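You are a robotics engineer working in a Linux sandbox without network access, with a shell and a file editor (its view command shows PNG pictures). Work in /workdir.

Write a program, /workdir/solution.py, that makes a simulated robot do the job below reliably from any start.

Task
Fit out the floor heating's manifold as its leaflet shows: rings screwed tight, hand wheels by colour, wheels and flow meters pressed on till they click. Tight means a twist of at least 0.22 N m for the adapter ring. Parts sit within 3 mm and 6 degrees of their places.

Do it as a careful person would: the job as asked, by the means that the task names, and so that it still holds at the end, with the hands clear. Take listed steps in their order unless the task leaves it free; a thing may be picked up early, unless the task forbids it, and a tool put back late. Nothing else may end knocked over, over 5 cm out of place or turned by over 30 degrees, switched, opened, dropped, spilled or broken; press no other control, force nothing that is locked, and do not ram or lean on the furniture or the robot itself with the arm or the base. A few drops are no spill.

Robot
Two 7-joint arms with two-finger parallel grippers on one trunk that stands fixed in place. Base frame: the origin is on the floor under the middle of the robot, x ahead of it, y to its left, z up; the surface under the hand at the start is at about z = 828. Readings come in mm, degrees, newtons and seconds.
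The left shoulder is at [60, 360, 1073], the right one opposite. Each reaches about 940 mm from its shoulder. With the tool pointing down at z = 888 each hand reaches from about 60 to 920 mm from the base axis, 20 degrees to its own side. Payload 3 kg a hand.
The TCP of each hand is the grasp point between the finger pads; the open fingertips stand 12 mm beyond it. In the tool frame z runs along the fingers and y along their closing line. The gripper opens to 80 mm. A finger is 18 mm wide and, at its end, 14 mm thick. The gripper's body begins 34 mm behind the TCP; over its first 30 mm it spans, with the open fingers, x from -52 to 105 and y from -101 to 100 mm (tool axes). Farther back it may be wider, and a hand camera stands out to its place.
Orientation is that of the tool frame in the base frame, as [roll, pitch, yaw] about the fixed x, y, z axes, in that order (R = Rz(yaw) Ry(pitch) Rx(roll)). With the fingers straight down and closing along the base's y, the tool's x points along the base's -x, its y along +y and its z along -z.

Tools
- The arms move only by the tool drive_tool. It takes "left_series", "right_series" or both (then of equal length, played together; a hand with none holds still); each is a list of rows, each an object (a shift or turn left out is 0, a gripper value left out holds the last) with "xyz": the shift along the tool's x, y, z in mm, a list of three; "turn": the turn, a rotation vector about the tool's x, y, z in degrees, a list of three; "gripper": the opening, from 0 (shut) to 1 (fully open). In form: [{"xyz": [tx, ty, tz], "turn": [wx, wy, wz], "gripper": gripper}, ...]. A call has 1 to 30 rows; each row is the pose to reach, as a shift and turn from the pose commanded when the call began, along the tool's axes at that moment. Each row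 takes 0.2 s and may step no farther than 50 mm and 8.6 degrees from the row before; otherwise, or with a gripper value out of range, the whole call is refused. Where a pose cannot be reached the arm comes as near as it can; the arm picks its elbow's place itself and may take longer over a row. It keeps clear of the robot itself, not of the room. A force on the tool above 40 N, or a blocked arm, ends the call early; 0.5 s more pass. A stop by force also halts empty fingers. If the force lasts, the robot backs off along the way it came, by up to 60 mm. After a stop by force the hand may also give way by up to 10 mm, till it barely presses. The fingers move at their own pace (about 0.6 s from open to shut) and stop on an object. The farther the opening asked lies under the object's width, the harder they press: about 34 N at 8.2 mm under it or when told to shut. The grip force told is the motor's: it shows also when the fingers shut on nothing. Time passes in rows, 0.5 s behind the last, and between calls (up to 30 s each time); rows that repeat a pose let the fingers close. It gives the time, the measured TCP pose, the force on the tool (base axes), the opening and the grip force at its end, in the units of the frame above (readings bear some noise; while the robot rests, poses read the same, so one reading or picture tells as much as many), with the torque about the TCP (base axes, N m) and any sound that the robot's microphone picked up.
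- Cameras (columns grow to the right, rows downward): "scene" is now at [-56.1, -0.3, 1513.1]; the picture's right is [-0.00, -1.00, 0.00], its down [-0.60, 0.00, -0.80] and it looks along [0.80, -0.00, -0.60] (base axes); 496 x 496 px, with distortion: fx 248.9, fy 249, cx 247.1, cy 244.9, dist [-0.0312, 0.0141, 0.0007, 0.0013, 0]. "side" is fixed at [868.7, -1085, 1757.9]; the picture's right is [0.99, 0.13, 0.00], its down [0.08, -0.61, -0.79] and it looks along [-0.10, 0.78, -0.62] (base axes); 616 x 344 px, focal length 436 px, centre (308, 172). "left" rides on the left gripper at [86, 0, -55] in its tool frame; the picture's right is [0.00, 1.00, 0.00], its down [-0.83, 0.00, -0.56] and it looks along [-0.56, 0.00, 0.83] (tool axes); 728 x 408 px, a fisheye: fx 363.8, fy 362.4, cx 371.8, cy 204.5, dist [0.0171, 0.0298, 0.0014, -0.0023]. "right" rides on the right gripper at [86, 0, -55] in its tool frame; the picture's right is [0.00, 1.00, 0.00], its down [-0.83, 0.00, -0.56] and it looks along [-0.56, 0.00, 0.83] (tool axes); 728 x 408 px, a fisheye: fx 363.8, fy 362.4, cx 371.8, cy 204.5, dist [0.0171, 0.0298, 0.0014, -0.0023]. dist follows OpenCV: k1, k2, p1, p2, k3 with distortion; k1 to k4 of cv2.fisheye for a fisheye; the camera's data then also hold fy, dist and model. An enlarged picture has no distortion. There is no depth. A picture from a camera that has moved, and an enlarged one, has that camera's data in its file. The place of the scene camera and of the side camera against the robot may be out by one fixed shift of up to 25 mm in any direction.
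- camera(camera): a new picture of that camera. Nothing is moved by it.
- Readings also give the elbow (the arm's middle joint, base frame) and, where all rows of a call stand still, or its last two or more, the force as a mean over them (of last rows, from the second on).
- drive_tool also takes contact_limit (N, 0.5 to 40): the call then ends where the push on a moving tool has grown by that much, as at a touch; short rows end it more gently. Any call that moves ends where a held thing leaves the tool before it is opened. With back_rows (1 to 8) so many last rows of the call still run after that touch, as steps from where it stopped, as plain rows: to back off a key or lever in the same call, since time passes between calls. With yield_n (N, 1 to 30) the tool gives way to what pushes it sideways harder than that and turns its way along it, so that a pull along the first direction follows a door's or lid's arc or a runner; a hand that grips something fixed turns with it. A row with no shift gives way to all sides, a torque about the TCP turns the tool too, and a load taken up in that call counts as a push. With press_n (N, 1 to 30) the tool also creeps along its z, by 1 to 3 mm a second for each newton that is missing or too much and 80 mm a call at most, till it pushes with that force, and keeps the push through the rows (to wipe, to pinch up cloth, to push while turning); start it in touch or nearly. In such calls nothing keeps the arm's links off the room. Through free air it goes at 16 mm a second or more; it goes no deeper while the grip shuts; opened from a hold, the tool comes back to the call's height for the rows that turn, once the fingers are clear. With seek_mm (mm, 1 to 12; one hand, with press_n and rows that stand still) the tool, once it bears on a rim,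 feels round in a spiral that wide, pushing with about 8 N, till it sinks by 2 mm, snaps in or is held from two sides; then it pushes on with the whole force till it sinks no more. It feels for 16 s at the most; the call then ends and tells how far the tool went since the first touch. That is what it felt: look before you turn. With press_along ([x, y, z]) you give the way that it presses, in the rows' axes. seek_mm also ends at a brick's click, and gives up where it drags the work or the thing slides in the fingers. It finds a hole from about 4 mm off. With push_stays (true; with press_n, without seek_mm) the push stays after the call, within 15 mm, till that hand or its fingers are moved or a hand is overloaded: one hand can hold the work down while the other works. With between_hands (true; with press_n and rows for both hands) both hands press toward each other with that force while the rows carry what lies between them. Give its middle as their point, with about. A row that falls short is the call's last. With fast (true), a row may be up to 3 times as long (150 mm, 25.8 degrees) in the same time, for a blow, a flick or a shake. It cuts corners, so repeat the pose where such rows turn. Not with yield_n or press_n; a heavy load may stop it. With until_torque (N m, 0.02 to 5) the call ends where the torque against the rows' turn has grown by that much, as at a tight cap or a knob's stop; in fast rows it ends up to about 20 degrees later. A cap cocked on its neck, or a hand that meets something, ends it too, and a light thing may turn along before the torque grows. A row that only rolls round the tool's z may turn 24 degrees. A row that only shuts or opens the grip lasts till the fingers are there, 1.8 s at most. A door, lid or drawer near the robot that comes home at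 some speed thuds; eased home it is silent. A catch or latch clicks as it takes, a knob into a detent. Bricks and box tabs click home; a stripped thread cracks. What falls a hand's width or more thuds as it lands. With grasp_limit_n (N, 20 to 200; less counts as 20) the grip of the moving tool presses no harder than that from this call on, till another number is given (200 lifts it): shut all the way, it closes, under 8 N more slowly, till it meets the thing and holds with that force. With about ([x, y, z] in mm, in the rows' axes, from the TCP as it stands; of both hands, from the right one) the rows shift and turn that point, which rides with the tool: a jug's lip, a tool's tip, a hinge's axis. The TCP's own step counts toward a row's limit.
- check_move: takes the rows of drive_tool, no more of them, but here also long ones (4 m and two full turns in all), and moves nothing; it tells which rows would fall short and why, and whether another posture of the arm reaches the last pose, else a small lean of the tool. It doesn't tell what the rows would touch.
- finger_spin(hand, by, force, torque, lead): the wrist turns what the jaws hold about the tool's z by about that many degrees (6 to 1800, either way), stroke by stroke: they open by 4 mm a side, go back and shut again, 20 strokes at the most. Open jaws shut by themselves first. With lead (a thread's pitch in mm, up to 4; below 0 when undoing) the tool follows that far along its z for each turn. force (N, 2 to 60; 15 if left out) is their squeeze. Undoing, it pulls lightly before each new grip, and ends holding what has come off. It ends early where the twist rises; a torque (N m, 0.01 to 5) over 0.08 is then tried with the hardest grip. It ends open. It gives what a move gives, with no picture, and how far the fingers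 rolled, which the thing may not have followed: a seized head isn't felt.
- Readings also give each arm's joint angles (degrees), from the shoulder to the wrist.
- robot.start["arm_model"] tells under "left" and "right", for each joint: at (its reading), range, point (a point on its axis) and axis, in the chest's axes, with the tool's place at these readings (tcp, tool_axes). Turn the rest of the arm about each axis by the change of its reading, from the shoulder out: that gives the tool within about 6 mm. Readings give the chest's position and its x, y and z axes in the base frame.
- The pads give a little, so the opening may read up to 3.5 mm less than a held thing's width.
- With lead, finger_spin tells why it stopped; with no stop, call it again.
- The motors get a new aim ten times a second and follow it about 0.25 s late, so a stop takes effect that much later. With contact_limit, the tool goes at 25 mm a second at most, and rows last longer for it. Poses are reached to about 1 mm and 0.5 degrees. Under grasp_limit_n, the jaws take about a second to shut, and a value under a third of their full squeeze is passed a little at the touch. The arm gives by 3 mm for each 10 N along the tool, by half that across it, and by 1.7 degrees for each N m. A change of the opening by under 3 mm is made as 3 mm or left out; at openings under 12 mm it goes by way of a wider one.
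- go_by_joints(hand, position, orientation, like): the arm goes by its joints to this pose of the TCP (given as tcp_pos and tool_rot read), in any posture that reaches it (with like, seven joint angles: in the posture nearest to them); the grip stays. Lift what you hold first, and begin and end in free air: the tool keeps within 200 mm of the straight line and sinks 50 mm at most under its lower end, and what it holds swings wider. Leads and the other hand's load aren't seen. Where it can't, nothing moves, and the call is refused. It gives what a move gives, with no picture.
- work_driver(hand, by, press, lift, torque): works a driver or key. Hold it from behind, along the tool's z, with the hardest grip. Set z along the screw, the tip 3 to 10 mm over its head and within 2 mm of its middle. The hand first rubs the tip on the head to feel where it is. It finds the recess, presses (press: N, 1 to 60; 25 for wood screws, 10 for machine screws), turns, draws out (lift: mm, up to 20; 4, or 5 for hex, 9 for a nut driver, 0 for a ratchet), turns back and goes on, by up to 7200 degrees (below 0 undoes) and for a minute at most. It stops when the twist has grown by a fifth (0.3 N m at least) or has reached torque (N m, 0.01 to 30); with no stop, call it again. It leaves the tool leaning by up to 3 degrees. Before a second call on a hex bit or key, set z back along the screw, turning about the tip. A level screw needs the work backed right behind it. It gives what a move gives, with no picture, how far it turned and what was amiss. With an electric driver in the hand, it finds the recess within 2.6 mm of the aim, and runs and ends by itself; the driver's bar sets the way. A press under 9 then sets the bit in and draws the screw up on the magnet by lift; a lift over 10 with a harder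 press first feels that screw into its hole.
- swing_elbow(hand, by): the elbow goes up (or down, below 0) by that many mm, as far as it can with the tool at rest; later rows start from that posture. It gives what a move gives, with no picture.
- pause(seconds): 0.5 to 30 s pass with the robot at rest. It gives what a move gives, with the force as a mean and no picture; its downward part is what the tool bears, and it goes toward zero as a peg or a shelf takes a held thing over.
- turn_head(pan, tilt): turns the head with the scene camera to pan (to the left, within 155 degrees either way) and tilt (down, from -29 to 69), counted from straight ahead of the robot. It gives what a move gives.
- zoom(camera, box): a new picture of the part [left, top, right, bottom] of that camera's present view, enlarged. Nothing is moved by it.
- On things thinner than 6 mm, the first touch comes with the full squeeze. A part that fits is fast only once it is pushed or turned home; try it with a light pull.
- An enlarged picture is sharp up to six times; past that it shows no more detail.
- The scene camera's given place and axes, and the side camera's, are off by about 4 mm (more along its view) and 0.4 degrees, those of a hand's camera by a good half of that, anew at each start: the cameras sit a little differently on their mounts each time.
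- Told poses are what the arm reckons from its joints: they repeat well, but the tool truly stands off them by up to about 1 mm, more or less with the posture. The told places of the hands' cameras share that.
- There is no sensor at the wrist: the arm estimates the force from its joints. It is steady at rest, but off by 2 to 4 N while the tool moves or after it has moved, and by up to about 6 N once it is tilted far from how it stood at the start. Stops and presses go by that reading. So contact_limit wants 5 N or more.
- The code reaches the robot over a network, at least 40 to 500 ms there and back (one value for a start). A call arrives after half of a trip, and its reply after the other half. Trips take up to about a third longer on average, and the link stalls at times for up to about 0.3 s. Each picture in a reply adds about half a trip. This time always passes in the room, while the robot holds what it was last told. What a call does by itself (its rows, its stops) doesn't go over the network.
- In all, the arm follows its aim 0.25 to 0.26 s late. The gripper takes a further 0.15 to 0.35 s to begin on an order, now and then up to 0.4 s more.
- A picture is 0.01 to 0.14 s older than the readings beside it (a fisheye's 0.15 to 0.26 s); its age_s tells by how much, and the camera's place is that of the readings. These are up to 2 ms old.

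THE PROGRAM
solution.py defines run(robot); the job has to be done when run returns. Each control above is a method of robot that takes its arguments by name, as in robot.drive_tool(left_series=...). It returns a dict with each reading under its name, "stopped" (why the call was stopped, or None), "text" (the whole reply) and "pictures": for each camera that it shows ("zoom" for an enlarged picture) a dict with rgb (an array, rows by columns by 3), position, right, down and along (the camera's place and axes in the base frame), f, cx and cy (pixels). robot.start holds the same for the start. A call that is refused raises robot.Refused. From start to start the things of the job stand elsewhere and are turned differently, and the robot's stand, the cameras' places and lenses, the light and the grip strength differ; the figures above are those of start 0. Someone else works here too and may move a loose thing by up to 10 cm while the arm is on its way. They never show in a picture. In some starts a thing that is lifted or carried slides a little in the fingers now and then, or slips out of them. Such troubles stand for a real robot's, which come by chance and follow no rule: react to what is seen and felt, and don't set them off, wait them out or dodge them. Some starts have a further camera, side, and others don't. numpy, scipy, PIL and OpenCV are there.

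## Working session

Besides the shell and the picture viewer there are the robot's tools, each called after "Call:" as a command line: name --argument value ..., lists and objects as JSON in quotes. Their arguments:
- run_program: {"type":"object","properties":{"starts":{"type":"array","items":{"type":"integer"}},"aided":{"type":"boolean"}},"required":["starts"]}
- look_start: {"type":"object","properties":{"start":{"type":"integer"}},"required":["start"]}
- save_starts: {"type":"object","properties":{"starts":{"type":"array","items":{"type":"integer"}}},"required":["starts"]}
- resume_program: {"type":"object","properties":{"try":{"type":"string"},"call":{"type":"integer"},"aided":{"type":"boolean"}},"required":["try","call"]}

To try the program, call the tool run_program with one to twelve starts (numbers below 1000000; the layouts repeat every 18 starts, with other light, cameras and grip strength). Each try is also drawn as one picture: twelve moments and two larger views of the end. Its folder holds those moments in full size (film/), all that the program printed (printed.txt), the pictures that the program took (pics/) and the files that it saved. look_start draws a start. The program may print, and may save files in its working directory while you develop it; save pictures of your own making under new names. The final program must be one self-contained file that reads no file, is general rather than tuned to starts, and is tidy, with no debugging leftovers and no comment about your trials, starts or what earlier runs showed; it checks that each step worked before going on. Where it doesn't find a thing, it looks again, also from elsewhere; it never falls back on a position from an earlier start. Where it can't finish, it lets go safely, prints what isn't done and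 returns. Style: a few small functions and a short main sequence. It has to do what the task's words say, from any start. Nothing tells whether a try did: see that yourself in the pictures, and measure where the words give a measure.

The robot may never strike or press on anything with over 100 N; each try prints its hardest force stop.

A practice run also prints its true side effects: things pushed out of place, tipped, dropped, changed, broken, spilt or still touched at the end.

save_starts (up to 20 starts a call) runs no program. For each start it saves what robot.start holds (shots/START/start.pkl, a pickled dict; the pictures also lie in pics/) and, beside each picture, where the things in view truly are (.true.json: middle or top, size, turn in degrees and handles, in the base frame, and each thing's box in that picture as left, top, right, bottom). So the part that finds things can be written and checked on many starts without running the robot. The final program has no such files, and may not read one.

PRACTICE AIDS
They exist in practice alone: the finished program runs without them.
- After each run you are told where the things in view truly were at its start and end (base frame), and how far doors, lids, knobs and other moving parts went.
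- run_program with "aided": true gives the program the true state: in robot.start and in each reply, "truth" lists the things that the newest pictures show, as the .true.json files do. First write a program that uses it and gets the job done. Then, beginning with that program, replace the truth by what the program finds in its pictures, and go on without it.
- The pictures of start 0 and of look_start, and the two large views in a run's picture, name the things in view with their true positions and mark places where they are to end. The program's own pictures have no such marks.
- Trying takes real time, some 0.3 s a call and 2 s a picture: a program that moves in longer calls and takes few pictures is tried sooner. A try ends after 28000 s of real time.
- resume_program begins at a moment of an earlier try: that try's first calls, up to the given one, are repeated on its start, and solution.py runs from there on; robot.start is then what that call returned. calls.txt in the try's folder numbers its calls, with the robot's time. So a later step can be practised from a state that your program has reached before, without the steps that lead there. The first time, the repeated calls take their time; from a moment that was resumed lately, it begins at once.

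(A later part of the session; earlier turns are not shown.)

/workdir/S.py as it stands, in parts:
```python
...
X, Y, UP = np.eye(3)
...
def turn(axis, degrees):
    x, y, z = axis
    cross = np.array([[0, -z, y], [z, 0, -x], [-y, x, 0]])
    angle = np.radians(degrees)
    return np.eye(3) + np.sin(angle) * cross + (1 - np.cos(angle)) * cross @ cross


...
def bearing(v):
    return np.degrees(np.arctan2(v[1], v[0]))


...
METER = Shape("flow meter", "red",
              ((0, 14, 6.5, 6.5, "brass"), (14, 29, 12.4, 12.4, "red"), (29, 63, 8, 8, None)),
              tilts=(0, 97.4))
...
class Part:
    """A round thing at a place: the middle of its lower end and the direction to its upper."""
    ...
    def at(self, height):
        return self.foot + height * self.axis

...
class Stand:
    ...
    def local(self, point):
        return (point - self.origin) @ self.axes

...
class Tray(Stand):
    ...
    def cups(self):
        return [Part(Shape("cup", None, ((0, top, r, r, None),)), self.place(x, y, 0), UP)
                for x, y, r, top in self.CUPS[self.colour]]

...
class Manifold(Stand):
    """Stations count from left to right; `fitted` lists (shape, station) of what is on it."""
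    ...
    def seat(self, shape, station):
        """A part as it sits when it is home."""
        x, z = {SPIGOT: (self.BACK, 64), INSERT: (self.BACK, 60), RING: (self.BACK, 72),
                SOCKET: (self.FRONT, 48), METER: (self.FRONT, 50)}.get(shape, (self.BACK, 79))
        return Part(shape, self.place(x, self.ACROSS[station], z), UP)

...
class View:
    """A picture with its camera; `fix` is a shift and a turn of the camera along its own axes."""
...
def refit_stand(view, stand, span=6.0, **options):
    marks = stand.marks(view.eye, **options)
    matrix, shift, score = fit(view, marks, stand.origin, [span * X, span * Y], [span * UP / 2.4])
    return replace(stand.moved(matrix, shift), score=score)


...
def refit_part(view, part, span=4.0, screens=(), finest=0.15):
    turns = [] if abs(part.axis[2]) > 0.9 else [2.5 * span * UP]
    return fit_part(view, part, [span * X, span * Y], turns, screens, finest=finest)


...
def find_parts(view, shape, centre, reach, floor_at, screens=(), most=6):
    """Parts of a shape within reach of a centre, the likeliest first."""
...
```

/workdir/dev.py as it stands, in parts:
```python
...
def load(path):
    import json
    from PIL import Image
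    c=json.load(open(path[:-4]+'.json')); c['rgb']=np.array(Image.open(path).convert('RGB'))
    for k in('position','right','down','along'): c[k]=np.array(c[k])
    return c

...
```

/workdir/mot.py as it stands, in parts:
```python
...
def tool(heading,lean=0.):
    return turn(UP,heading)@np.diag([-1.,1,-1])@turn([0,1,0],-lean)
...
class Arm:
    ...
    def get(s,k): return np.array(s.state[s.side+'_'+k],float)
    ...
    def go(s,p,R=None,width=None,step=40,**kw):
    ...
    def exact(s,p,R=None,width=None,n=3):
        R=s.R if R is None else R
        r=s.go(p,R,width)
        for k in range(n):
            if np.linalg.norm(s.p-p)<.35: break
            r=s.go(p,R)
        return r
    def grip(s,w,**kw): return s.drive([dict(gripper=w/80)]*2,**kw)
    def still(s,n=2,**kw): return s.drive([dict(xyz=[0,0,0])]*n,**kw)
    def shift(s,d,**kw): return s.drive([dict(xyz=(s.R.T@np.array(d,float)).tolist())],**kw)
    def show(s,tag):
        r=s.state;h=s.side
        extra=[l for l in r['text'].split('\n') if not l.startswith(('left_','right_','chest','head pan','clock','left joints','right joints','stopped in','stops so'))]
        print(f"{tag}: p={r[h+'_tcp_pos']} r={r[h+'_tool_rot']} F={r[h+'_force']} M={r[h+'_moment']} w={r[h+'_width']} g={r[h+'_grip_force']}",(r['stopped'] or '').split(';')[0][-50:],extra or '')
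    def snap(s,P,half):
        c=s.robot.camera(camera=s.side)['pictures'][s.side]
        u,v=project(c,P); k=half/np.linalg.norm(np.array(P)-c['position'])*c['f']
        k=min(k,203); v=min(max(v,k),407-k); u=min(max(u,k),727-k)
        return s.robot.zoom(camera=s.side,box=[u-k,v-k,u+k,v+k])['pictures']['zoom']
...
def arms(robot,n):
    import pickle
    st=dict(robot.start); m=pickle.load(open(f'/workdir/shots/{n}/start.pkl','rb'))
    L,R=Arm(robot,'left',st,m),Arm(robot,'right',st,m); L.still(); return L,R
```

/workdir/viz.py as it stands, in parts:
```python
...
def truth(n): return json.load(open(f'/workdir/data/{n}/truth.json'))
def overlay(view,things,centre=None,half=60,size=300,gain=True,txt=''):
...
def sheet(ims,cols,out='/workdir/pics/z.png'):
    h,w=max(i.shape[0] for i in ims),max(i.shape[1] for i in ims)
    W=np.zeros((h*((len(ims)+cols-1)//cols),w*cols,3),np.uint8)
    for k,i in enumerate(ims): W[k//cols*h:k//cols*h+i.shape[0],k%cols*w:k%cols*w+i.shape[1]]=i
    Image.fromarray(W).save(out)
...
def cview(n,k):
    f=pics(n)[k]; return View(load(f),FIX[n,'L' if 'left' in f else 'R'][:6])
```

```bash
cd /workdir && cat kin.py mot.py dev.py viz.py build.py
```

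```text
import numpy as np
from scipy.spatial.transform import Rotation as Rot
def turn(axis, deg):
    a=np.radians(deg); x,y,z=axis
    K=np.array([[0,-z,y],[z,0,-x],[-y,x,0]])
    return np.eye(3)+np.sin(a)*K+(1-np.cos(a))*K@K
class Chain:
    def __init__(s,start,hand):
        m=start['arm_model'][hand]; o=np.array(start['chest position'])
        s.at=np.array(m['at']); s.lim=np.array(m['range']); s.pt=np.array(m['point'])+o
        s.ax=np.array(m['axis']); s.ax/=np.linalg.norm(s.ax,axis=1)[:,None]
        s.tcp=np.array(m['tcp'])+o; s.R=Rot.from_matrix(np.array(m['tool_axes']).T).as_matrix()
    def fk(s,q):
        R=np.eye(3); t=np.zeros(3); P=[];A=[]
        for p,a,d in zip(s.pt,s.ax,q-s.at):
            P.append(R@p+t); A.append(R@a)
            T=turn(a,d); t=t+R@(p-T@p); R=R@T
        return R@s.tcp+t,R@s.R,np.array(P),np.array(A)
    def ik(s,p,R,q,margin=5,n=60):
        q=np.array(q,float); lo,hi=s.lim[:,0]+margin,s.lim[:,1]-margin
        lo[3]=34
        for k in range(n):
            p0,R0,P,A=s.fk(q)
            e=np.r_[(p-p0)/300,Rot.from_matrix(R@R0.T).as_rotvec()]
            if np.linalg.norm(e)<1e-3: return q,P
            J=np.vstack([np.cross(A,p0-P).T/300,A.T])
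            e*=min(1,.4/np.linalg.norm(e))
            d=J.T@np.linalg.solve(J@J.T+1e-3*np.eye(6),e)
            J[:,((q<=lo)&(d<0))|((q>=hi)&(d>0))]=0
            d=J.T@np.linalg.solve(J@J.T+1e-3*np.eye(6),e)
            q=np.clip(q+np.degrees(d),lo,hi)
        return None,None
import numpy as np
from scipy.spatial.transform import Rotation as Rot
from kin import *
from dev import project, load
UP=np.array([0,0,1.])
class Trouble(Exception): pass
def tool(heading,lean=0.):
    return turn(UP,heading)@np.diag([-1.,1,-1])@turn([0,1,0],-lean)
def rotvec(R): return Rot.from_matrix(R).as_rotvec(degrees=True)
def rot(w):  return Rot.from_rotvec(w,degrees=True).as_matrix()
class Arm:
    def __init__(s,robot,side,state,model):
        s.robot,s.side,s.state=robot,side,state
        s.chain=Chain(model,side)
    def get(s,k): return np.array(s.state[s.side+'_'+k],float)
    p=property(lambda s:s.get('tcp_pos')); q=property(lambda s:s.get('joint angles'))
    R=property(lambda s:Rot.from_euler('xyz',s.get('tool_rot'),degrees=True).as_matrix())
    def drive(s,rows,**kw):
        r=s.robot.drive_tool(**{s.side+'_series':rows},**kw); s.state.update(r); return r
    def route(s,p,R,step=40):
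        p0,R0=s.p,s.R
        z=R0.T@R[:,2]; axis=np.cross(UP,z); n=np.linalg.norm(axis)
        swing=axis/(n+1e-12)*np.degrees(np.arctan2(n,z[2]))
        twist=rotvec(rot(-swing)@R0.T@R)[2]
        for tw in (twist,twist-np.copysign(360,twist)):
            n=int(max(1,np.ceil(np.linalg.norm(p-p0)/step),np.ceil((np.linalg.norm(swing)+abs(tw))/8)))
            way=[(p0+(p-p0)*k/n,R0@rot(swing*k/n)@turn(UP,tw*k/n)) for k in range(1,n+1)]
            if abs(tw)<20: return way
            q=s.q
            for w in way:
                q=s.chain.ik(*w,q)[0]
                if q is None: break
            else: return way
        raise Trouble('no way')
    def go(s,p,R=None,width=None,step=40,**kw):
        p=np.array(p,float); R=s.R if R is None else R
        way=s.route(p,R,step)
        for i in range(0,len(way),18):
            p0,R0=s.p,s.R
            rows=[dict(xyz=(R0.T@(a-p0)).tolist(),turn=rotvec(R0.T@b).tolist()) for a,b in way[i:i+18]]
            if width is not None: rows[0]['gripper']=width/80
            r=s.drive(rows,**kw)
            if r['stopped']: break
        if 'contact_limit' not in kw and (r['stopped'] or np.linalg.norm(s.p-p)>5): 
            raise Trouble(f"not there {s.p} {p} {r['text']}")
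        return r
    def exact(s,p,R=None,width=None,n=3):
        R=s.R if R is None else R
        r=s.go(p,R,width)
        for k in range(n):
            if np.linalg.norm(s.p-p)<.35: break
            r=s.go(p,R)
        return r
    def grip(s,w,**kw): return s.drive([dict(gripper=w/80)]*2,**kw)
    def still(s,n=2,**kw): return s.drive([dict(xyz=[0,0,0])]*n,**kw)
    def shift(s,d,**kw): return s.drive([dict(xyz=(s.R.T@np.array(d,float)).tolist())],**kw)
    def show(s,tag):
        r=s.state;h=s.side
        extra=[l for l in r['text'].split('\n') if not l.startswith(('left_','right_','chest','head pan','clock','left joints','right joints','stopped in','stops so'))]
        print(f"{tag}: p={r[h+'_tcp_pos']} r={r[h+'_tool_rot']} F={r[h+'_force']} M={r[h+'_moment']} w={r[h+'_width']} g={r[h+'_grip_force']}",(r['stopped'] or '').split(';')[0][-50:],extra or '')
    def snap(s,P,half):
        c=s.robot.camera(camera=s.side)['pictures'][s.side]
        u,v=project(c,P); k=half/np.linalg.norm(np.array(P)-c['position'])*c['f']
        k=min(k,203); v=min(max(v,k),407-k); u=min(max(u,k),727-k)
        return s.robot.zoom(camera=s.side,box=[u-k,v-k,u+k,v+k])['pictures']['zoom']
    def truth(s,name,p=None):
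        T=s.robot.camera(camera=s.side)['truth']+s.robot.camera(camera='scene')['truth']
        c=[t for t in T if name in t['name']]
        t=min(c,key=lambda t:np.linalg.norm(np.array(t['centre'])-(s.p if p is None else p)))
        return np.array(t['centre']),t['yaw'],t['tilt']
    def pick(s,name,p,off,R,w,**kw):
        p=np.array(p,float); off=np.array(off,float)
        for k in range(4):
            s.go(p+off+[0,0,60],R,w)
            q=s.truth(name,p)[0]
            if np.linalg.norm(q-p)>1.5: p=q; continue
            s.exact(p+off,R)
            q=s.truth(name,p)[0]
            if np.linalg.norm(q-p)>1.5: s.go(p+off+[0,0,60],R); p=q; continue
            s.grip(0,**kw); s.show('grip'); return p
def arms(robot,n):
    import pickle
    st=dict(robot.start); m=pickle.load(open(f'/workdir/shots/{n}/start.pkl','rb'))
    L,R=Arm(robot,'left',st,m),Arm(robot,'right',st,m); L.still(); return L,R
import numpy as np, time
from scipy.spatial.transform import Rotation as Rot

def rot_of(rpy): return Rot.from_euler('xyz', rpy, degrees=True).as_matrix()
def down(yaw=0., tilt=0., roll=0.):
    return Rot.from_euler('z', yaw, degrees=True).as_matrix() @ np.diag([-1.,1,-1]) @ Rot.from_euler('yx', [tilt, roll], degrees=True).as_matrix()
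class H:
    def __init__(s, robot):
        s.robot=robot; s.last=dict(robot.start)
    def note(s,r):
        s.last.update({k:v for k,v in r.items()}); return r
    def pose(s,h): return np.array(s.last[h+'_tcp_pos'],float), rot_of(s.last[h+'_tool_rot'])
    def move(s,h,p,R=None,grip=None,step=40,**kw):
        p0,R0=s.pose(h)
        if R is None: R=R0
        d=R0.T@(np.array(p,float)-p0); w=Rot.from_matrix(R0.T@R).as_rotvec(degrees=True)
        n=int(max(1,np.ceil(np.linalg.norm(d)/step),np.ceil(np.linalg.norm(w)/8)))
        rows=[dict(xyz=list(d*k/n),turn=list(w*k/n)) for k in range(1,n+1)]
        if grip is not None:
            for r in rows: r['gripper']=grip
        return s.note(s.robot.drive_tool(**{h+'_series':rows},**kw))

def project(c, P):
    P=np.asarray(P,float); d=P-np.asarray(c['position'])
    x,y,z=d@np.asarray(c['right']),d@np.asarray(c['down']),d@np.asarray(c['along'])
    k=c.get('dist'); fy=c.get('fy',c['f'])
    if c.get('model')=='fisheye':
        r=np.hypot(x,y)+1e-12; t=np.arctan2(r,z)
        s=t*(1+k[0]*t**2+k[1]*t**4+k[2]*t**6+k[3]*t**8)/r
        u,v=x*s,y*s
    else:
        u,v=x/z,y/z
        if k is not None:
            r2=u*u+v*v; g=1+k[0]*r2+k[1]*r2**2+k[4]*r2**3
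            u,v=u*g+2*k[2]*u*v+k[3]*(r2+2*u*u), v*g+k[2]*(r2+2*v*v)+2*k[3]*u*v
    return np.stack([c['f']*u+c['cx'],fy*v+c['cy']],-1)
CAM=np.array([86.,0,-55]); AX=np.array([-0.5622,0,0.8269])
def view(h,hand,target,R,dist,half):
    p=np.array(target,float)-R@(CAM+dist*AX)
    h.move(hand,p,R)
    h.move(hand,p,R)
    c=h.robot.camera(camera=hand)['pictures'][hand]
    u,v=project(c,target); s=half/dist*c['f']
    return h.robot.zoom(camera=hand,box=[u-s,v-s,u+s,v+s])['pictures']['zoom']
def load(path):
    import json
    from PIL import Image
    c=json.load(open(path[:-4]+'.json')); c['rgb']=np.array(Image.open(path).convert('RGB'))
    for k in('position','right','down','along'): c[k]=np.array(c[k])
    return c

def show(tag,r,h):
    extra=[l for l in r['text'].split('\n') if not l.startswith(('left_','right_','chest','head pan','clock','left joints','right joints','stopped in'))]
    print(f"{tag}: t={r.get('clock')} p={r[h+'_tcp_pos']} r={r[h+'_tool_rot']} F={r[h+'_force']} M={r[h+'_moment']} w={r[h+'_width']} g={r[h+'_grip_force']} stop={(r['stopped'] or '-').split(';')[0][-70:]}",extra or '')
    return r
def exact(h,hand,p,R=None,grip=None,n=3):
    r=h.move(hand,p,R,grip)
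    for k in range(n):
        if np.linalg.norm(h.pose(hand)[0]-p)<.25: break
        r=h.move(hand,p,R)
    return r
def grip(h,hand,w,**kw):
    return h.note(h.robot.drive_tool(**{hand+'_series':[dict(gripper=w/80)]*2},**kw))
def still(h,hand,n=2,**kw):
    return h.note(h.robot.drive_tool(**{hand+'_series':[dict(xyz=[0,0,0])]*n},**kw))
def snap(h,hand,P,half):
    c=h.robot.camera(camera=hand)['pictures'][hand]
    u,v=project(c,P); s=half/np.linalg.norm(np.array(P)-c['position'])*c['f']
    s=min(s,203); v=min(max(v,s),407-s)
    return h.robot.zoom(camera=hand,box=[u-s,v-s,u+s,v+s])['pictures']['zoom']
def tru(r,name): return [(t['centre'],t['yaw'],t['tilt']) for t in r.get('truth',[]) if name in t['name']]
def near(h,hand,name,p):
    c=[t for t in h.robot.camera(camera=hand)['truth'] if name in t['name']]
    return min(c,key=lambda t:np.linalg.norm(np.array(t['centre'])-p))
def pick(h,hand,name,p,dz,R,w,**kw):
    p=np.array(p,float)
    for k in range(4):
        h.move(hand,p+[0,0,dz+60],R,grip=w/80)
        q=np.array(near(h,hand,name,p)['centre'])
        if np.linalg.norm(q-p)>1.5: p=q; continue
        exact(h,hand,p+[0,0,dz],R)
        q=np.array(near(h,hand,name,p)['centre'])
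        if np.linalg.norm(q-p)>1.5: h.move(hand,p+[0,0,dz+60],R); p=q; continue
        show('grip',grip(h,hand,0,**kw),hand); return p
import build; build.build('S.py')
from S import *
from dev import load
from sel import pics
import json,time
from PIL import Image
def truth(n): return json.load(open(f'/workdir/data/{n}/truth.json'))
def overlay(view,things,centre=None,half=60,size=300,gain=True,txt=''):
    im=view.rgb.copy()
    if centre is None: u0,v0,k=0,0,size/728; W,H=size,int(408*k)
    else:
        u,v=view.pixels(np.array(centre,float)); r=half*view.picture['f']/np.linalg.norm(centre-view.eye); k=size/(2*r); u0,v0=u-r,v-r; W=H=size
    im=cv2.warpAffine(im,np.array([[k,0,-k*u0],[0,k,-k*v0]]),(W,H),flags=cv2.INTER_CUBIC)
    im=(np.clip(im,0,1)**(.7 if gain else 1)*255).astype(np.uint8)
    for t in things:
        P=outline(t,view.eye)[:,:3] if isinstance(t,Part) else t
        for a,b in (view.pixels(P)-[u0,v0])*k:
            if 0<=a<W and 0<=b<H: cv2.circle(im,(int(a*16),int(b*16)),12,(0,255,255),-1,cv2.LINE_AA,4)
    for i,l in enumerate(txt.split('\n')): cv2.putText(im,l,(3,12+12*i),0,.4,(255,255,0))
    return im
def sheet(ims,cols,out='/workdir/pics/z.png'):
    h,w=max(i.shape[0] for i in ims),max(i.shape[1] for i in ims)
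    W=np.zeros((h*((len(ims)+cols-1)//cols),w*cols,3),np.uint8)
    for k,i in enumerate(ims): W[k//cols*h:k//cols*h+i.shape[0],k%cols*w:k%cols*w+i.shape[1]]=i
    Image.fromarray(W).save(out)
np.set_printoptions(precision=2,suppress=True,linewidth=170)
import pickle
FIX=pickle.load(open('/workdir/fix.pkl','rb'))
def cview(n,k):
    f=pics(n)[k]; return View(load(f),FIX[n,'L' if 'left' in f else 'R'][:6])
import glob,sys
def build(out='solution.py',extra=None,upto='9'):
    fs=[f for f in sorted(glob.glob('/workdir/src/[0-9]*.py')) if f.split('/')[-1][0]<=upto]
    s=''.join(open(f).read() for f in fs)
    if extra: s+='\n\n'+open(extra).read()
    open('/workdir/'+out,'w').write(s.rstrip('\n')+'\n')
if __name__=='__main__': build(*sys.argv[1:])
```

```bash
cd /workdir && cat t3.py t4.py t8.py sel.py; cat solution.py; ls runs | tail -30; cat data/0/truth.json | head -c 3000
```

```text
from viz import *
import pickle
obs={}
for n in range(18):
    m=truth(n)[0]; R=turn(UP,m['yaw']+90); c=np.array(m['centre'])*FLAT
    for side,fs in (('L',pics(n)[4:7]+pics(n)[:1]),('R',pics(n)[7:10]+pics(n)[1:2])):
        O=[]
        for f in fs:
            v=View(load(f)); o=[]
            for row,(sh,x,z) in enumerate(((SPIGOT,42,892),(SOCKET,-36,876))):
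                for y in (-93,-31,31,93):
                    p=Part(sh,c+R@[x,y,z],UP)
                    if not v.shows(p.at(16),25): continue
                    q=fit_part(v,p,[6*X,6*Y],finest=.08)
                    if q.score>1.3: o.append((row,y,v.pixels(q.at(16)),q.score))
            pic=dict(v.picture); pic['rgb']=np.zeros((1,1,3)); O.append((pic,o))
        obs[n,side]=O
pickle.dump(obs,open('obs.pkl','wb'))
from viz import *
import pickle
obs=pickle.load(open('obs.pkl','rb'))
def res(O,fix,man,geo):
    R=turn(UP,man[3]); out=[]
    for v,o in O:
        if not o: continue
        v.mount(fix); P=np.array([[geo[0] if r==0 else geo[1],y*geo[3],908 if r==0 else geo[2]] for r,y,_,_ in o])@R.T+man[:3]
        out.append((v.pixels(P)-[u for _,_,u,_ in o]).ravel())
    return np.concatenate(out)
G=[];FX={}
for free in (1,0):
  for n in range(18):
    m=truth(n)[0]; line=f'{n:2d}'
    for side in 'LR':
        O=[(View(p),o) for p,o in obs[n,side]]
        g0=np.array([42,-36,892,1.]) if free else np.median(G,0)
        def F(x):
            g=g0+np.r_[0,x[10:12],0] if free else g0
            return np.r_[res(O,x[:6],x[6:10],g)/.3,x[:3]/[1.5,1.5,3],x[3:6]/.25,x[8]/1.,x[10:]*1e-3]
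        s=least_squares(F,np.r_[np.zeros(6),m['centre'][:2],0,m['yaw']+90,0,0],loss='soft_l1'); x=s.x
        FX[n,side]=x[:10]
        if free: G.append(g0+np.r_[0,x[10:12],0])
        else: line+=f" {side} n{sum(len(o) for _,o in O)} rms {np.sqrt(np.mean(s.fun[:-9]**2))*.3:.2f} fix {x[:6]} d {x[6:10]-np.r_[m['centre'][:2],0,m['yaw']+90]}"
    if not free and n in (2,5,15,17): print(line)
  if free: print(np.median(G,0),np.std(G,0))
pickle.dump(FX,open('fix.pkl','wb'))
from viz import *
import pickle
out={}
for n in range(18):
    m=truth(n)[0]; line=f'{n:2d}'; t=time.time()
    for nm,v in (('sc',View(load(f'data/{n}/pics/000_scene.png'))),('L',cview(n,0)),('R',cview(n,1)),('near',View(load(pics(n)[4+n%6])))):
        M=find_stand(v,Manifold(np.array([700.,0,COUNTER]),np.eye(3)),(200,250))
        line+=f" {nm} {M.score:.2f} {np.r_[M.origin[:2]-m['centre'][:2],bearing(M.axes[:,0])-90-m['yaw']][:2].round(0)}"
    for k,k2,c,s in ((0,2,'green tray',1),(1,3,'white tray',-1)):
        T=find_stand(cview(n,k),Tray(np.array([*m['centre'][:2],COUNTER])+s*310*Y,np.eye(3),colour=c),(120,120))
        T2=refit_stand(cview(n,k2),T); out[n,c]=(T2.origin,T2.axes)
        line+=f" {c[0]} {T.score:.2f} {T2.score:.2f} {(T2.origin-T.origin)[:2].round(1)}"
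    print(line,round(time.time()-t,1))
pickle.dump(out,open('trays.pkl','wb'))
import glob
def pics(n): return sorted(f for f in glob.glob(f'/workdir/data/{n}/pics/*.png') if '/000_' not in f)
import sys; sys.path.insert(0,'/workdir')
from mot import *
import json
def run(robot):
    st=dict(robot.start); L,A=Arm(robot,'left',st,robot.start),Arm(robot,'right',st,robot.start)
    T=robot.start['truth']; json.dump(T,open('truth.json','w'))
    g=lambda *n:np.mean([t['centre'] for t in T if any(k in t['name'] for k in n)],0)*[1,1,0]
    def shot(a): a.still(1); robot.camera(camera=a.side)
    L.go([520,280,1100],tool(0)); A.go([520,-280,1100],tool(0))
    shot(L); shot(A)
    L.go(g('ring','insert')+[-50,0,1040],tool(0)); shot(L)
    A.go(g('wheel','meter')+[-50,0,1040],tool(0)); shot(A)
    A.go([450,-400,1100],tool(0))
    M=g('manif')
    for a,s in ((L,1),(A,-1)):
        for hd,off in ((0,[-60,0]),(-60*s,[-60,30*s]),(60*s,[-60,30*s])):
            P=M+[off[0],off[1],1010]; S=np.array([60,360*s,1010.]); d=np.linalg.norm(P-S)
            P=S+(P-S)*min(1,770/d)
            a.go(P,tool(hd)); shot(a)
        a.go([450,400*s,1100],tool(0))
002_start2
003_start0
004_start0
005_start4
006_start4
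007_start4
008_start4
009_start4
010_start4
011_start14
012_start4
013_start4
014_start0
014_start1
014_start2
014_start3
014_start4
014_start5
014_start6
014_start7
014_start8
015_start10
015_start11
015_start12
015_start13
015_start14
015_start15
015_start16
015_start17
015_start9
[{"name": "heating manifold", "centre": [711.0, -13.0, 868.0], "size": [316.0, 156.0, 80.0], "yaw": -91.0, "tilt": 0, "foot_top_z": [828.0, 908.0]}, {"name": "valve insert", "centre": [662.0, 281.0, 852.0], "size": [24.0, 24.0, 41.0], "yaw": 93.0, "tilt": 0, "foot_top_z": [832.0, 873.0]}, {"name": "valve insert", "centre": [724.0, 333.0, 852.0], "size": [24.0, 24.0, 41.0], "yaw": -8.0, "tilt": 0, "foot_top_z": [832.0, 873.0]}, {"name": "valve insert", "centre": [746.0, 276.0, 852.0], "size": [24.0, 24.0, 41.0], "yaw": 138.0, "tilt": 0, "foot_top_z": [832.0, 873.0]}, {"name": "valve insert", "centre": [656.0, 356.0, 852.0], "size": [24.0, 24.0, 41.0], "yaw": 167.0, "tilt": 0, "foot_top_z": [832.0, 873.0]}, {"name": "adapter ring", "centre": [606.0, 396.0, 840.0], "size": [35.0, 35.0, 16.0], "yaw": -87.0, "tilt": 0, "foot_top_z": [832.0, 848.0]}, {"name": "red hand wheel", "centre": [626.0, -242.0, 852.0], "size": [43.0, 43.0, 40.0], "yaw": 3.0, "tilt": 0, "foot_top_z": [832.0, 872.0]}, {"name": "flow meter", "centre": [707.0, -403.0, 863.0], "size": [25.0, 25.0, 63.0], "yaw": -98.0, "tilt": 0, "foot_top_z": [832.0, 895.0]}, {"name": "adapter ring", "centre": [610.0, 332.0, 840.0], "size": [35.0, 35.0, 16.0], "yaw": -87.0, "tilt": 0, "foot_top_z": [832.0, 848.0]}, {"name": "yellow hand wheel", "centre": [720.0, -340.0, 852.0], "size": [43.0, 43.0, 40.0], "yaw": -98.0, "tilt": 0, "foot_top_z": [832.0, 872.0]}, {"name": "flow meter", "centre": [727.0, -457.0, 844.0], "size": [25.0, 25.0, 63.0], "yaw":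 -114.0, "tilt": 96, "foot_top_z": [828.0, 860.0]}, {"name": "adapter ring", "centre": [613.0, 268.0, 840.0], "size": [35.0, 35.0, 16.0], "yaw": -87.0, "tilt": 0, "foot_top_z": [832.0, 848.0]}, {"name": "green hand wheel", "centre": [604.0, -333.0, 852.0], "size": [43.0, 43.0, 40.0], "yaw": -81.0, "tilt": 0, "foot_top_z": [832.0, 872.0]}, {"name": "flow meter", "centre": [659.0, -389.0, 844.0], "size": [25.0, 25.0, 63.0], "yaw": 113.0, "tilt": 98, "foot_top_z": [827.0, 861.0]}, {"name": "adapter ring", "centre": [641.0, 211.0, 840.0], "size": [35.0, 35.0, 16.0], "yaw": -2.0, "tilt": 0, "foot_top_z": [832.0, 848.0]}, {"name": "blue hand wheel", "centre": [731.0, -267.0, 852.0], "size": [43.0, 43.0, 40.0], "yaw": -98.0, "tilt": 0, "foot_top_z": [832.0, 872.0]}]
```

View /workdir/start0/pics/000_scene.png

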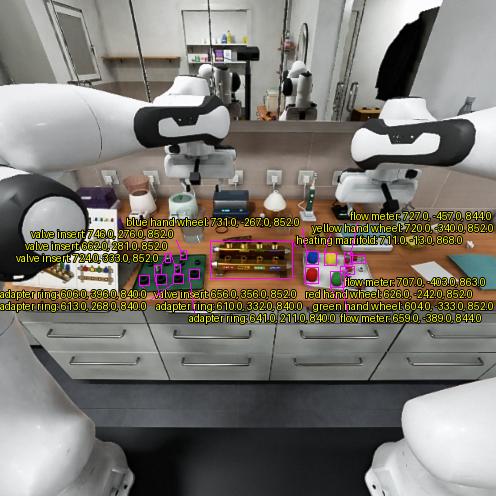

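View /workdir/start0/pics/000_side.png

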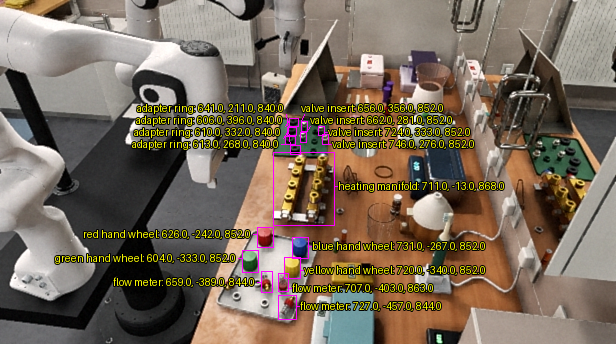

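```bash
cd /workdir && cat > t15.py <<'E'
from viz import *
ims=[]
for n,k in ((0,0),(0,1),(0,2),(0,3),(0,4),(5,3)):
    ims.append(overlay(cview(n,k),[],size=600,gain=False))
sheet(ims,2)
E
python3 t15.py; cat t9.py t10.py t11.py t12.py t13.py t14.py | head -150
```

```text
from viz import *
TR=pickle.load(open('trays.pkl','rb')); ims=[]
for n,c,ks in ((10,'white tray',(3,1)),(5,'green tray',(2,0))):
  for k in ks:
    v=cview(n,k); T=Tray(*TR[n,c],colour=c)
    for p in ((-95,-120),(-95,120),(95,-120),(95,60)):
        ims.append(overlay(v,[T.marks(v.eye).edges[:,:3]],T.place(*p,10),30,300))
sheet(ims,4)
from viz import *
from scipy.optimize import minimize
TR=pickle.load(open('trays.pkl','rb'))
def edges(T,a,b,z,eye):
    e=T.local(eye); E=[]
    for s in(-1,1):
        if s*e[0]<a-10: E+=[[*T.place(s*a,y,z),*T.axes[:,1]] for y in np.arange(-110,111,5)]
        if s*e[1]<b-10: E+=[[*T.place(x,s*b,z),*T.axes[:,0]] for x in np.arange(-80,81,5)]
    return np.array(E)
for c,ks in (('green tray',(2,0,4,5)),('white tray',(3,1,7,8))):
    R=[]
    for n in range(0,18,2):
        V=[cview(n,k) for k in ks]; T0=Tray(*TR[n,c],colour=c)
        for v in V: v.maps['w',0]=v.map('wood')
        def sc(x,sig):
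            T=Tray(T0.origin+[x[0],x[1],0],turn(UP,x[2])@T0.axes); tot=0
            for v in V:
                E=edges(T,*x[3:6],v.eye); E=E[v.shows(E[:,:3])&(v.pixels(E[:,:3])[:,1]<285)]
                if len(E)<12: continue
                out=unit(np.cross(E[:,3:],UP)); out*=np.sign(((E[:,:3]-T.origin)*out).sum(1))[:,None]
                tot+=len(E)*(likeness(v,Marks(E,{}),np.eye(3)[None],np.zeros((1,3)),sig)[0]+(v.sample('wood',(E[:,:3]+2.5*out)[None])-v.sample('wood',(E[:,:3]-2.5*out)[None])).mean())
            return -tot
        x=np.array([0,0,0,98,128,14.])
        for sig in(1,0): r=minimize(sc,x,args=(sig,),method='Nelder-Mead',options=dict(initial_simplex=np.vstack([x,x+np.diag([1,1,.5,1,1,2])]),xatol=.05,fatol=1e-1)); x=r.x
        R.append(x)
    print(c,np.median(R,0),np.std(R,0))
from viz import *
import sys
TR=pickle.load(open('trays.pkl','rb')); ims=[]; RES={}
names=sys.argv[1:]
for n in range(18):
  for sh in (INSERT,RING,METER,*WHEELS.values()):
    if not any(k in sh.name for k in names): continue
    c,k=('green tray',2) if sh in(INSERT,RING) else ('white tray',3)
    v=cview(n,k); T=Tray(*TR[n,c],colour=c); t=time.time()
    F=find_parts(v,sh,T.origin,(112,140),lambda p:832.,T.cups(),most=6 if 'wheel' not in sh.name else 3)
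    tr=[x for x in truth(n) if x['name']==sh.name]; line=''
    for p in F:
        e=min((p.middle-x['centre'] for x in tr),key=np.linalg.norm)
        line+=f" | {p.score:.2f} t{p.tilt:.0f} "+(f"{e[0]:.1f},{e[1]:.1f}" if np.linalg.norm(e)<10 else '-')
    print(n,sh.name[:6],line,f'({time.time()-t:.1f}s)'); RES[n,sh.name]=[(p.foot,p.axis,p.score) for p in F]
pickle.dump(RES,open(f'res_{names[0]}.pkl','wb'))
from viz import *
R=pickle.load(open('res_meter.pkl','rb')); ims=[]
for n in range(18):
    v=cview(n,3)
    for f,a,s in R[n,METER.name][:4]:
        p=Part(METER,f,a)
        if p.tilt>10: ims.append(overlay(v,[p],p.middle,40,220,gain=False,txt=f'{n} {s:.2f}'))
sheet(ims,8)
from viz import *
TR=pickle.load(open('trays.pkl','rb')); ims=[]
for n,k,c,loc in ((9,1,'white tray',(150,-120,20)),(9,3,'white tray',(150,-120,20)),(9,8,'white tray',(150,-120,20)),(3,0,'green tray',(200,0,40)),(3,6,'green tray',(200,0,40)),(3,0,'green tray',(0,200,120))):
    v=cview(n,k); T=Tray(*TR[n,c],colour=c)
    ims.append(overlay(v,[],T.place(*loc),170,480,gain=False))
for n in (9,4):
    v=View(load(f'data/{n}/pics/000_scene.png')); T=Tray(*TR[n,'white tray'],colour=c); ims.append(overlay(v,[],T.place(150,-60,20),260,480,gain=False))
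v=View(load('data/0/pics/000_side.png')); T=Tray(*TR[0,'white tray'],colour=c); ims.append(overlay(v,[],T.place(150,0,20),260,480,gain=False))
sheet(ims,3)
from viz import *
TR=pickle.load(open('trays.pkl','rb'))
COLOURS['teal']=(190,25,.12,.6,.3,2)
for n in range(18):
    T=Tray(*TR[n,'white tray'],colour='white tray'); xs=np.arange(100,300,1.); line=f'{n:2d} '
    def first(v,name,z,y,T,sign=1):
        m=v.sample(name,np.array([[T.place(x,y,z) for x in xs]]))[0]; m=(m>.5) if sign>0 else (m<.3)
        k=np.convolve(m,np.ones(6),'valid')>=6; k[:6]=0; return xs[k.argmax()]-99 if k.any() else 999
    V=[cview(n,1),cview(n,3),View(load(f'data/{n}/pics/000_scene.png'))]
    y=T.local(np.array([0,0,0]))[1]*0-105
    line+=f"scale gap {first(V[1],'wood',0,y,T,-1):.0f} teal@z "+' '.join(f"{z}:{first(V[0],'teal',z,y,T):.0f}/{first(V[1],'teal',z,y,T):.0f}" for z in (40,55,70))
    G=Tray(*TR[n,'green tray'],colour='green tray'); v=cview(n,2)
    line+=f"  jug gap {min(first(v,'wood',0,y,G,-1) for y in range(-60,61,10)):.0f}"
    ys=np.arange(134,260.); g=[]
    for x in range(-140,121,20):
        m=v.sample('wood',np.array([[G.place(x,y,0) for y in ys]]))[0]<.4; k=np.convolve(m,np.ones(10),'valid')>=10; g.append(int(ys[k.argmax()]-130) if k.any() else 99)
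    print(line,' leaflet',g)
```

View /workdir/pics/z.png

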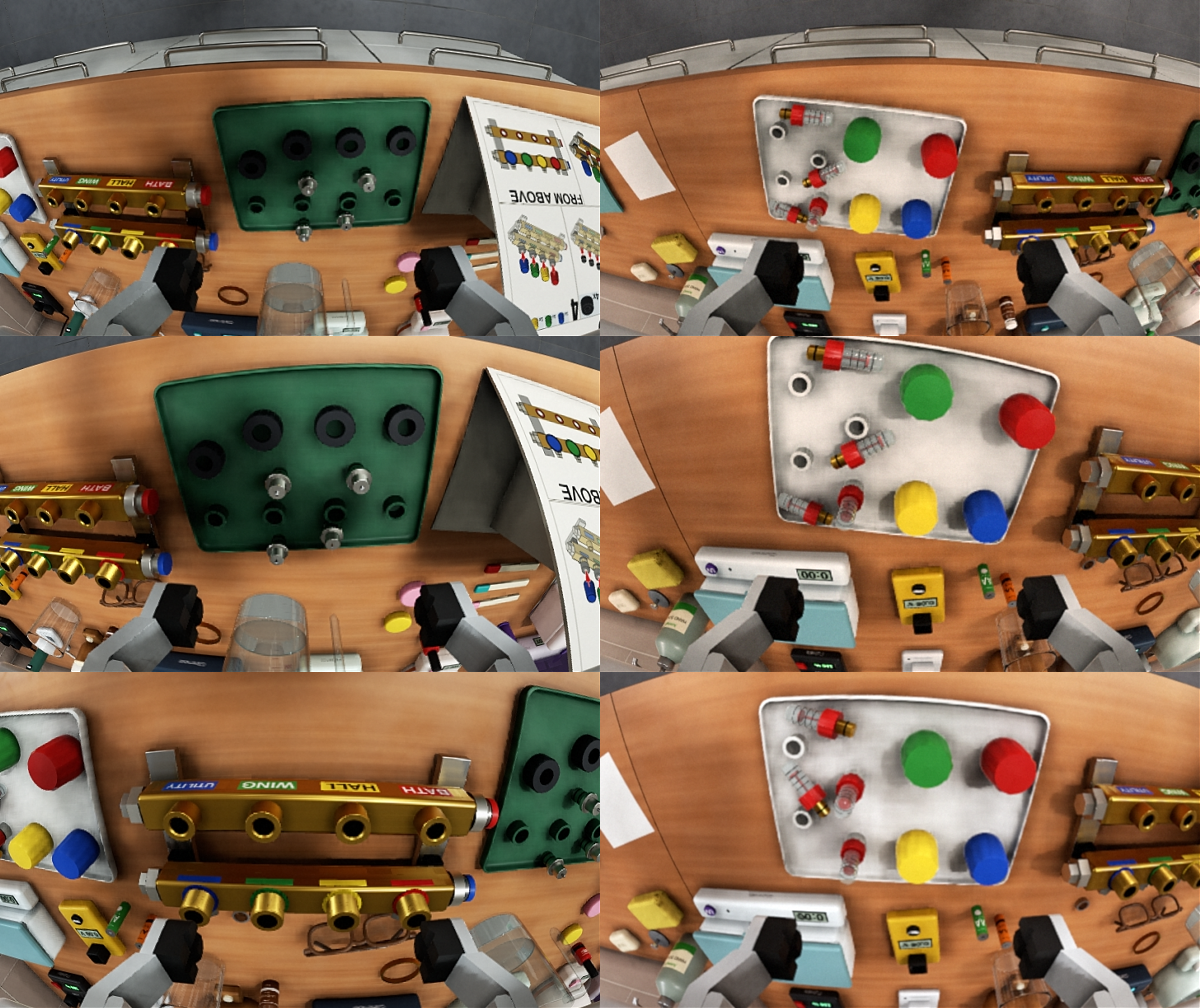

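```bash
cd /workdir && cat > t15.py <<'E'
from viz import *
R=pickle.load(open('res_meter.pkl','rb')); TR=pickle.load(open('trays.pkl','rb'))
for n in range(18):
    m=truth(n)[0]; T=Tray(*TR[n,'white tray'],colour='white tray'); G=TR[n,'green tray'][0]
    s=f"{n:2d} M {m['centre'][:2]} yaw {m['yaw']+90:.0f} G {G[:2].round()} W {T.origin[:2].round()} "
    for f,a,sc in R[n,METER.name][:4]:
        p=Part(METER,f,a); s+=f" | {T.local(p.middle)[:2].round()} "+('up' if p.tilt<10 else f"{bearing(a):.0f}")
    print(s)
E
python3 t15.py
```

```text
 0 M [711.0, -13.0] yaw -1 G [654. 302.] W [ 665. -351.]  | [ 49. -45.] up | [ -1. -37.] 112 | [-83. -59.] 76 | [ 76. -95.] -111
 1 M [701.0, 22.0] yaw -2 G [720. 349.] W [ 706. -295.]  | [-21. -45.] up | [-80. -76.] 99 | [ 35. -26.] 14 | [-16. -97.] -117
 2 M [782.0, -80.0] yaw -2 G [768. 246.] W [ 766. -395.]  | [-22. -45.] up | [ 18. -98.] up | [-57. -98.] up | [ 78. -44.] 70
 3 M [710.0, -15.0] yaw -2 G [656. 306.] W [ 666. -344.]  | [-57. -98.] up | [ -15. -117.] up | [-63. -47.] -150 | [ 75. -64.] 81
 4 M [698.0, 78.0] yaw 0 G [662. 390.] W [ 665. -239.]  | [ 82. -63.] -95 | [-21. -74.] 144 | [  52. -108.] 9 | [-79. -38.] 60
 5 M [689.0, 88.0] yaw 2 G [654. 414.] W [ 673. -248.]  | [-22. -45.] up | [ 49. -46.] up | [-81. -72.] -108 | [-16. -90.] -146
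 6 M [700.0, 90.0] yaw 3 G [691. 412.] W [ 725. -243.]  | [ -68. -112.] up | [ 49. -45.] up | [ 53. -92.] -130 | [-41. -43.] 73
 7 M [616.0, -21.0] yaw 10 G [617. 303.] W [ 600. -340.]  | [-21. -45.] up | [ 49. -45.] up | [-81. -85.] 85 | [  -6. -116.] up
 8 M [805.0, 80.0] yaw -1 G [753. 400.] W [ 767. -247.]  | [ 49. -45.] up | [ -8. -87.] -130 | [-81.  -5.] 101 | [ 67. -99.] 122
 9 M [732.0, -74.0] yaw 2 G [711. 244.] W [ 712. -402.]  | [-56. -98.] up | [ 82. -34.] -84 | [-44. -49.] -86 | [  7. -66.] -172
10 M [716.0, -69.0] yaw -2 G [704. 246.] W [ 723. -390.]  | [ 18. -98.] up | [-57. -98.] up | [-22. -45.] up | [ 76. -70.] -72
11 M [664.0, -57.0] yaw -1 G [662. 249.] W [ 672. -408.]  | [-56. -99.] up | [ 49. -45.] up | [   1. -101.] up | [-44. -28.] -151
12 M [789.0, -10.0] yaw -2 G [761. 300.] W [ 756. -345.]  | [-18. -45.] up | [-54. -97.] up | [ 87. -71.] 91 | [   2. -106.] up
13 M [651.0, 122.0] yaw -2 G [665. 452.] W [ 671. -197.]  | [-22. -45.] up | [ 19. -98.] up | [-57. -98.] up | [ 30. -33.] 50
14 M [808.0, -67.0] yaw -1 G [769. 251.] W [ 773. -393.]  | [ -33. -115.] up | [  44. -111.] -162 | [-65. -57.] -169 | [ 49. -23.] -165
15 M [694.0, -83.0] yaw 3 G [708. 242.] W [ 708. -399.]  | [ 48. -45.] up | [  55. -111.] -175 | [-84. -87.] 96 | [-77. -28.] 61
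16 M [790.0, 77.0] yaw -8 G [769. 402.] W [ 746. -252.]  | [-22. -45.] up | [-56. -98.] up | [  30. -115.] up | [ 72. -70.] -76
17 M [695.0, 80.0] yaw 10 G [650. 405.] W [ 672. -245.]  | [ 19. -98.] up | [-22. -45.] up | [-62. -71.] -30 | [ 65. -57.] 81
```

```bash
cd /workdir && cat > solution.py <<'E'
import sys; sys.path.insert(0,'/workdir')
from mot import *
import S, pickle
def run(robot):
    L,A=arms(robot,6)
    L.go([480,400,1100],tool(0)); A.go([520,-280,1100],tool(0))
    FX=pickle.load(open('/workdir/fix.pkl','rb')); fix=FX[6,'R'][:6]
    def view(): A.still(1); return S.View(robot.camera(camera='right')['pictures']['right'],fix)
    T=S.Tray(*pickle.load(open('/workdir/trays.pkl','rb'))[6,'white tray'],colour='white tray')
    M=S.Manifold(np.array([700,90,828.]),turn(UP,3))
    def find():
        A.go([650,-280,1040],tool(0),50)
        F=S.find_parts(view(),S.METER,T.origin,(112,140),lambda p:832.,T.cups())
        return [p for p in F if p.score>.95]
    p=max([p for p in find() if p.tilt<10],key=lambda p:p.foot[0]); print(p.foot)
    R=tool(0)
    for k in range(3):
        A.go(p.foot+[0,0,110],R,40); q=S.refit_part(view(),p); print('hover',q.foot,q.score)
        if q.score<.8:
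            p=max([p for p in find() if p.tilt<10],key=lambda p:p.foot[0]); continue
        p=q; A.exact(p.at(43),R); q=S.refit_part(view(),p); print('depth',q.foot,q.score); A.snap(p.middle,50); break
    A.grip(0,grasp_limit_n=20); A.show('grip'); A.snap(p.middle,50)
    A.go(A.p+[0,0,130]); A.snap(A.p,50)
    A.go([640,20,1000],tool(40)); M=S.refit_stand(view(),M); print(M.origin,M.score)
    s=M.seat(S.METER,3); A.exact(s.at(43+25),tool(40)); A.snap(s.at(20),50)
    A.still(); A.show('above')
    A.go(s.at(43-1),tool(40),contact_limit=6,step=2); A.show('down'); A.snap(s.at(20),50)
    for k in range(10):
        A.shift([0,0,-1.0]); r=A.still(); A.show(f'push{k}')
        if abs(A.get('force')[2])>33: break
    A.snap(s.at(20),50)
    A.shift([0,0,6]); A.show('back'); A.grip(40); A.go(A.p+[0,0,90]); A.snap(s.at(20),50)
    print([t for t in robot.camera(camera='right')['truth'] if 'meter' in t['name']])
E
```

```text
(no output)
```

Call:
run_program --starts '[6]' --aided true

```text
start 6: the program crashed; ended at 7 s after 6 calls; force stops 0; side effects: none; picture: runs/016_start6/film.png
truly, at the start (base frame, mm): heating manifold middle [700.0, 90.0, 868.0], turned -87.0 degrees; valve insert middle [701.0, 499.0, 852.0], turned -112.0 degrees; valve insert middle [779.0, 340.0, 852.0], turned -74.0 degrees; valve insert middle [697.0, 448.0, 852.0], turned 143.0 degrees; valve insert middle [760.0, 395.0, 852.0], turned 146.0 degrees; adapter ring middle [649.0, 508.0, 840.0], turned -90.0 degrees; red hand wheel middle [709.0, -146.0, 852.0], turned 6.0 degrees; flow meter middle [776.0, -285.0, 863.0], turned -86.0 degrees; adapter ring middle [614.0, 438.0, 840.0], turned 83.0 degrees; yellow hand wheel middle [775.0, -220.0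, 852.0], turned -86.0 degrees; flow meter middle [784.0, -331.0, 844.0], turned -74.0 degrees; adapter ring middle [674.0, 380.0, 840.0], turned -165.0 degrees; green hand wheel middle [672.0, -227.0, 852.0], turned -86.0 degrees; flow meter middle [687.0, -290.0, 844.0], turned 62.0 degrees; adapter ring middle [647.0, 316.0, 840.0], turned -90.0 degrees; blue hand wheel middle [770.0, -147.0, 852.0], turned -86.0 degrees
truly, at the end (base frame, mm): heating manifold middle [700.0, 90.0, 868.0], turned -87.0 degrees; valve insert middle [701.0, 499.0, 852.0], turned -112.0 degrees; valve insert middle [779.0, 340.0, 852.0], turned -74.0 degrees; valve insert middle [697.0, 448.0, 852.0], turned 143.0 degrees; valve insert middle [760.0, 395.0, 852.0], turned 146.0 degrees; adapter ring middle [649.0, 508.0, 840.0], turned -90.0 degrees; red hand wheel middle [709.0, -146.0, 852.0], turned 6.0 degrees; flow meter middle [776.0, -285.0, 863.0], turned -86.0 degrees; adapter ring middle [614.0, 438.0, 840.0], turned 83.0 degrees; yellow hand wheel middle [775.0, -220.0, 852.0], turned -86.0 degrees; flow meter middle [784.0, -331.0, 844.0], turned -74.0 degrees; adapter ring middle [674.0, 380.0, 840.0], turned -165.0 degrees; green hand wheel middle [672.0, -227.0, 852.0], turned -86.0 degrees; flow meter middle [687.0, -290.0, 844.0], turned 62.0 degrees; adapter ring middle [647.0, 316.0, 840.0], turned -90.0 degrees; blue hand wheel middle [770.0, -147.0, 852.0], turned -86.0 degrees
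Traceback (most recent call last):
  File "solution.py", line 15, in run
    p=max([p for p in find() if p.tilt<10],key=lambda p:p.foot[0]); print(p.foot)
                      ~~~~^^
  File "solution.py", line 13, in find
    F=S.find_parts(view(),S.METER,T.origin,(112,140),lambda p:832.,T.cups())
  File "/workdir/S.py", line 508, in find_parts
    for _, shift in scan(view, marks_of([guess], view.eye), guess.foot, reach, 4, most=most):
                    ~~~~^^^^^^^^^^^^^^^^^^^^^^^^^^^^^^^^^^^^^^^^^^^^^^^^^^^^^^^^^^^^^^^^^^^^
  File "/workdir/S.py", line 448, in scan
    scores = np.array([colour_likeness(view, spots, m.T, offsets + pivot - m @ pivot, sigma)
                       ~~~~~~~~~~~~~~~^^^^^^^^^^^^^^^^^^^^^^^^^^^^^^^^^^^^^^^^^^^^^^^^^^^^^^
  File "/workdir/S.py", line 391, in colour_likeness
    return sum(view.sample(colour, rows[:, :3] @ matrices + shifts[:, None], sigma) @ rows[:, 3]
  File "/workdir/S.py", line 391, in <genexpr>
    return sum(view.sample(colour, rows[:, :3] @ matrices + shifts[:, None], sigma) @ rows[:, 3]
               ~~~~~~~~~~~^^^^^^^^^^^^^^^^^^^^^^^^^^^^^^^^^^^^^^^^^^^^^^^^^^^^^^^^^
  File "/workdir/S.py", line 286, in sample
    uv = self.pixels(points).astype(np.float32)
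         ~~~~~~~~~~~^^^^^^^^
  File "/workdir/S.py", line 245, in pixels
    k = picture.get("dist") or [0] * 5
        ^^^^^^^^^^^^^^^^^^^^^^^^^^^^^^
ValueError: The truth value of an array with more than one element is ambiguous. Use a.any() or a.all()
```

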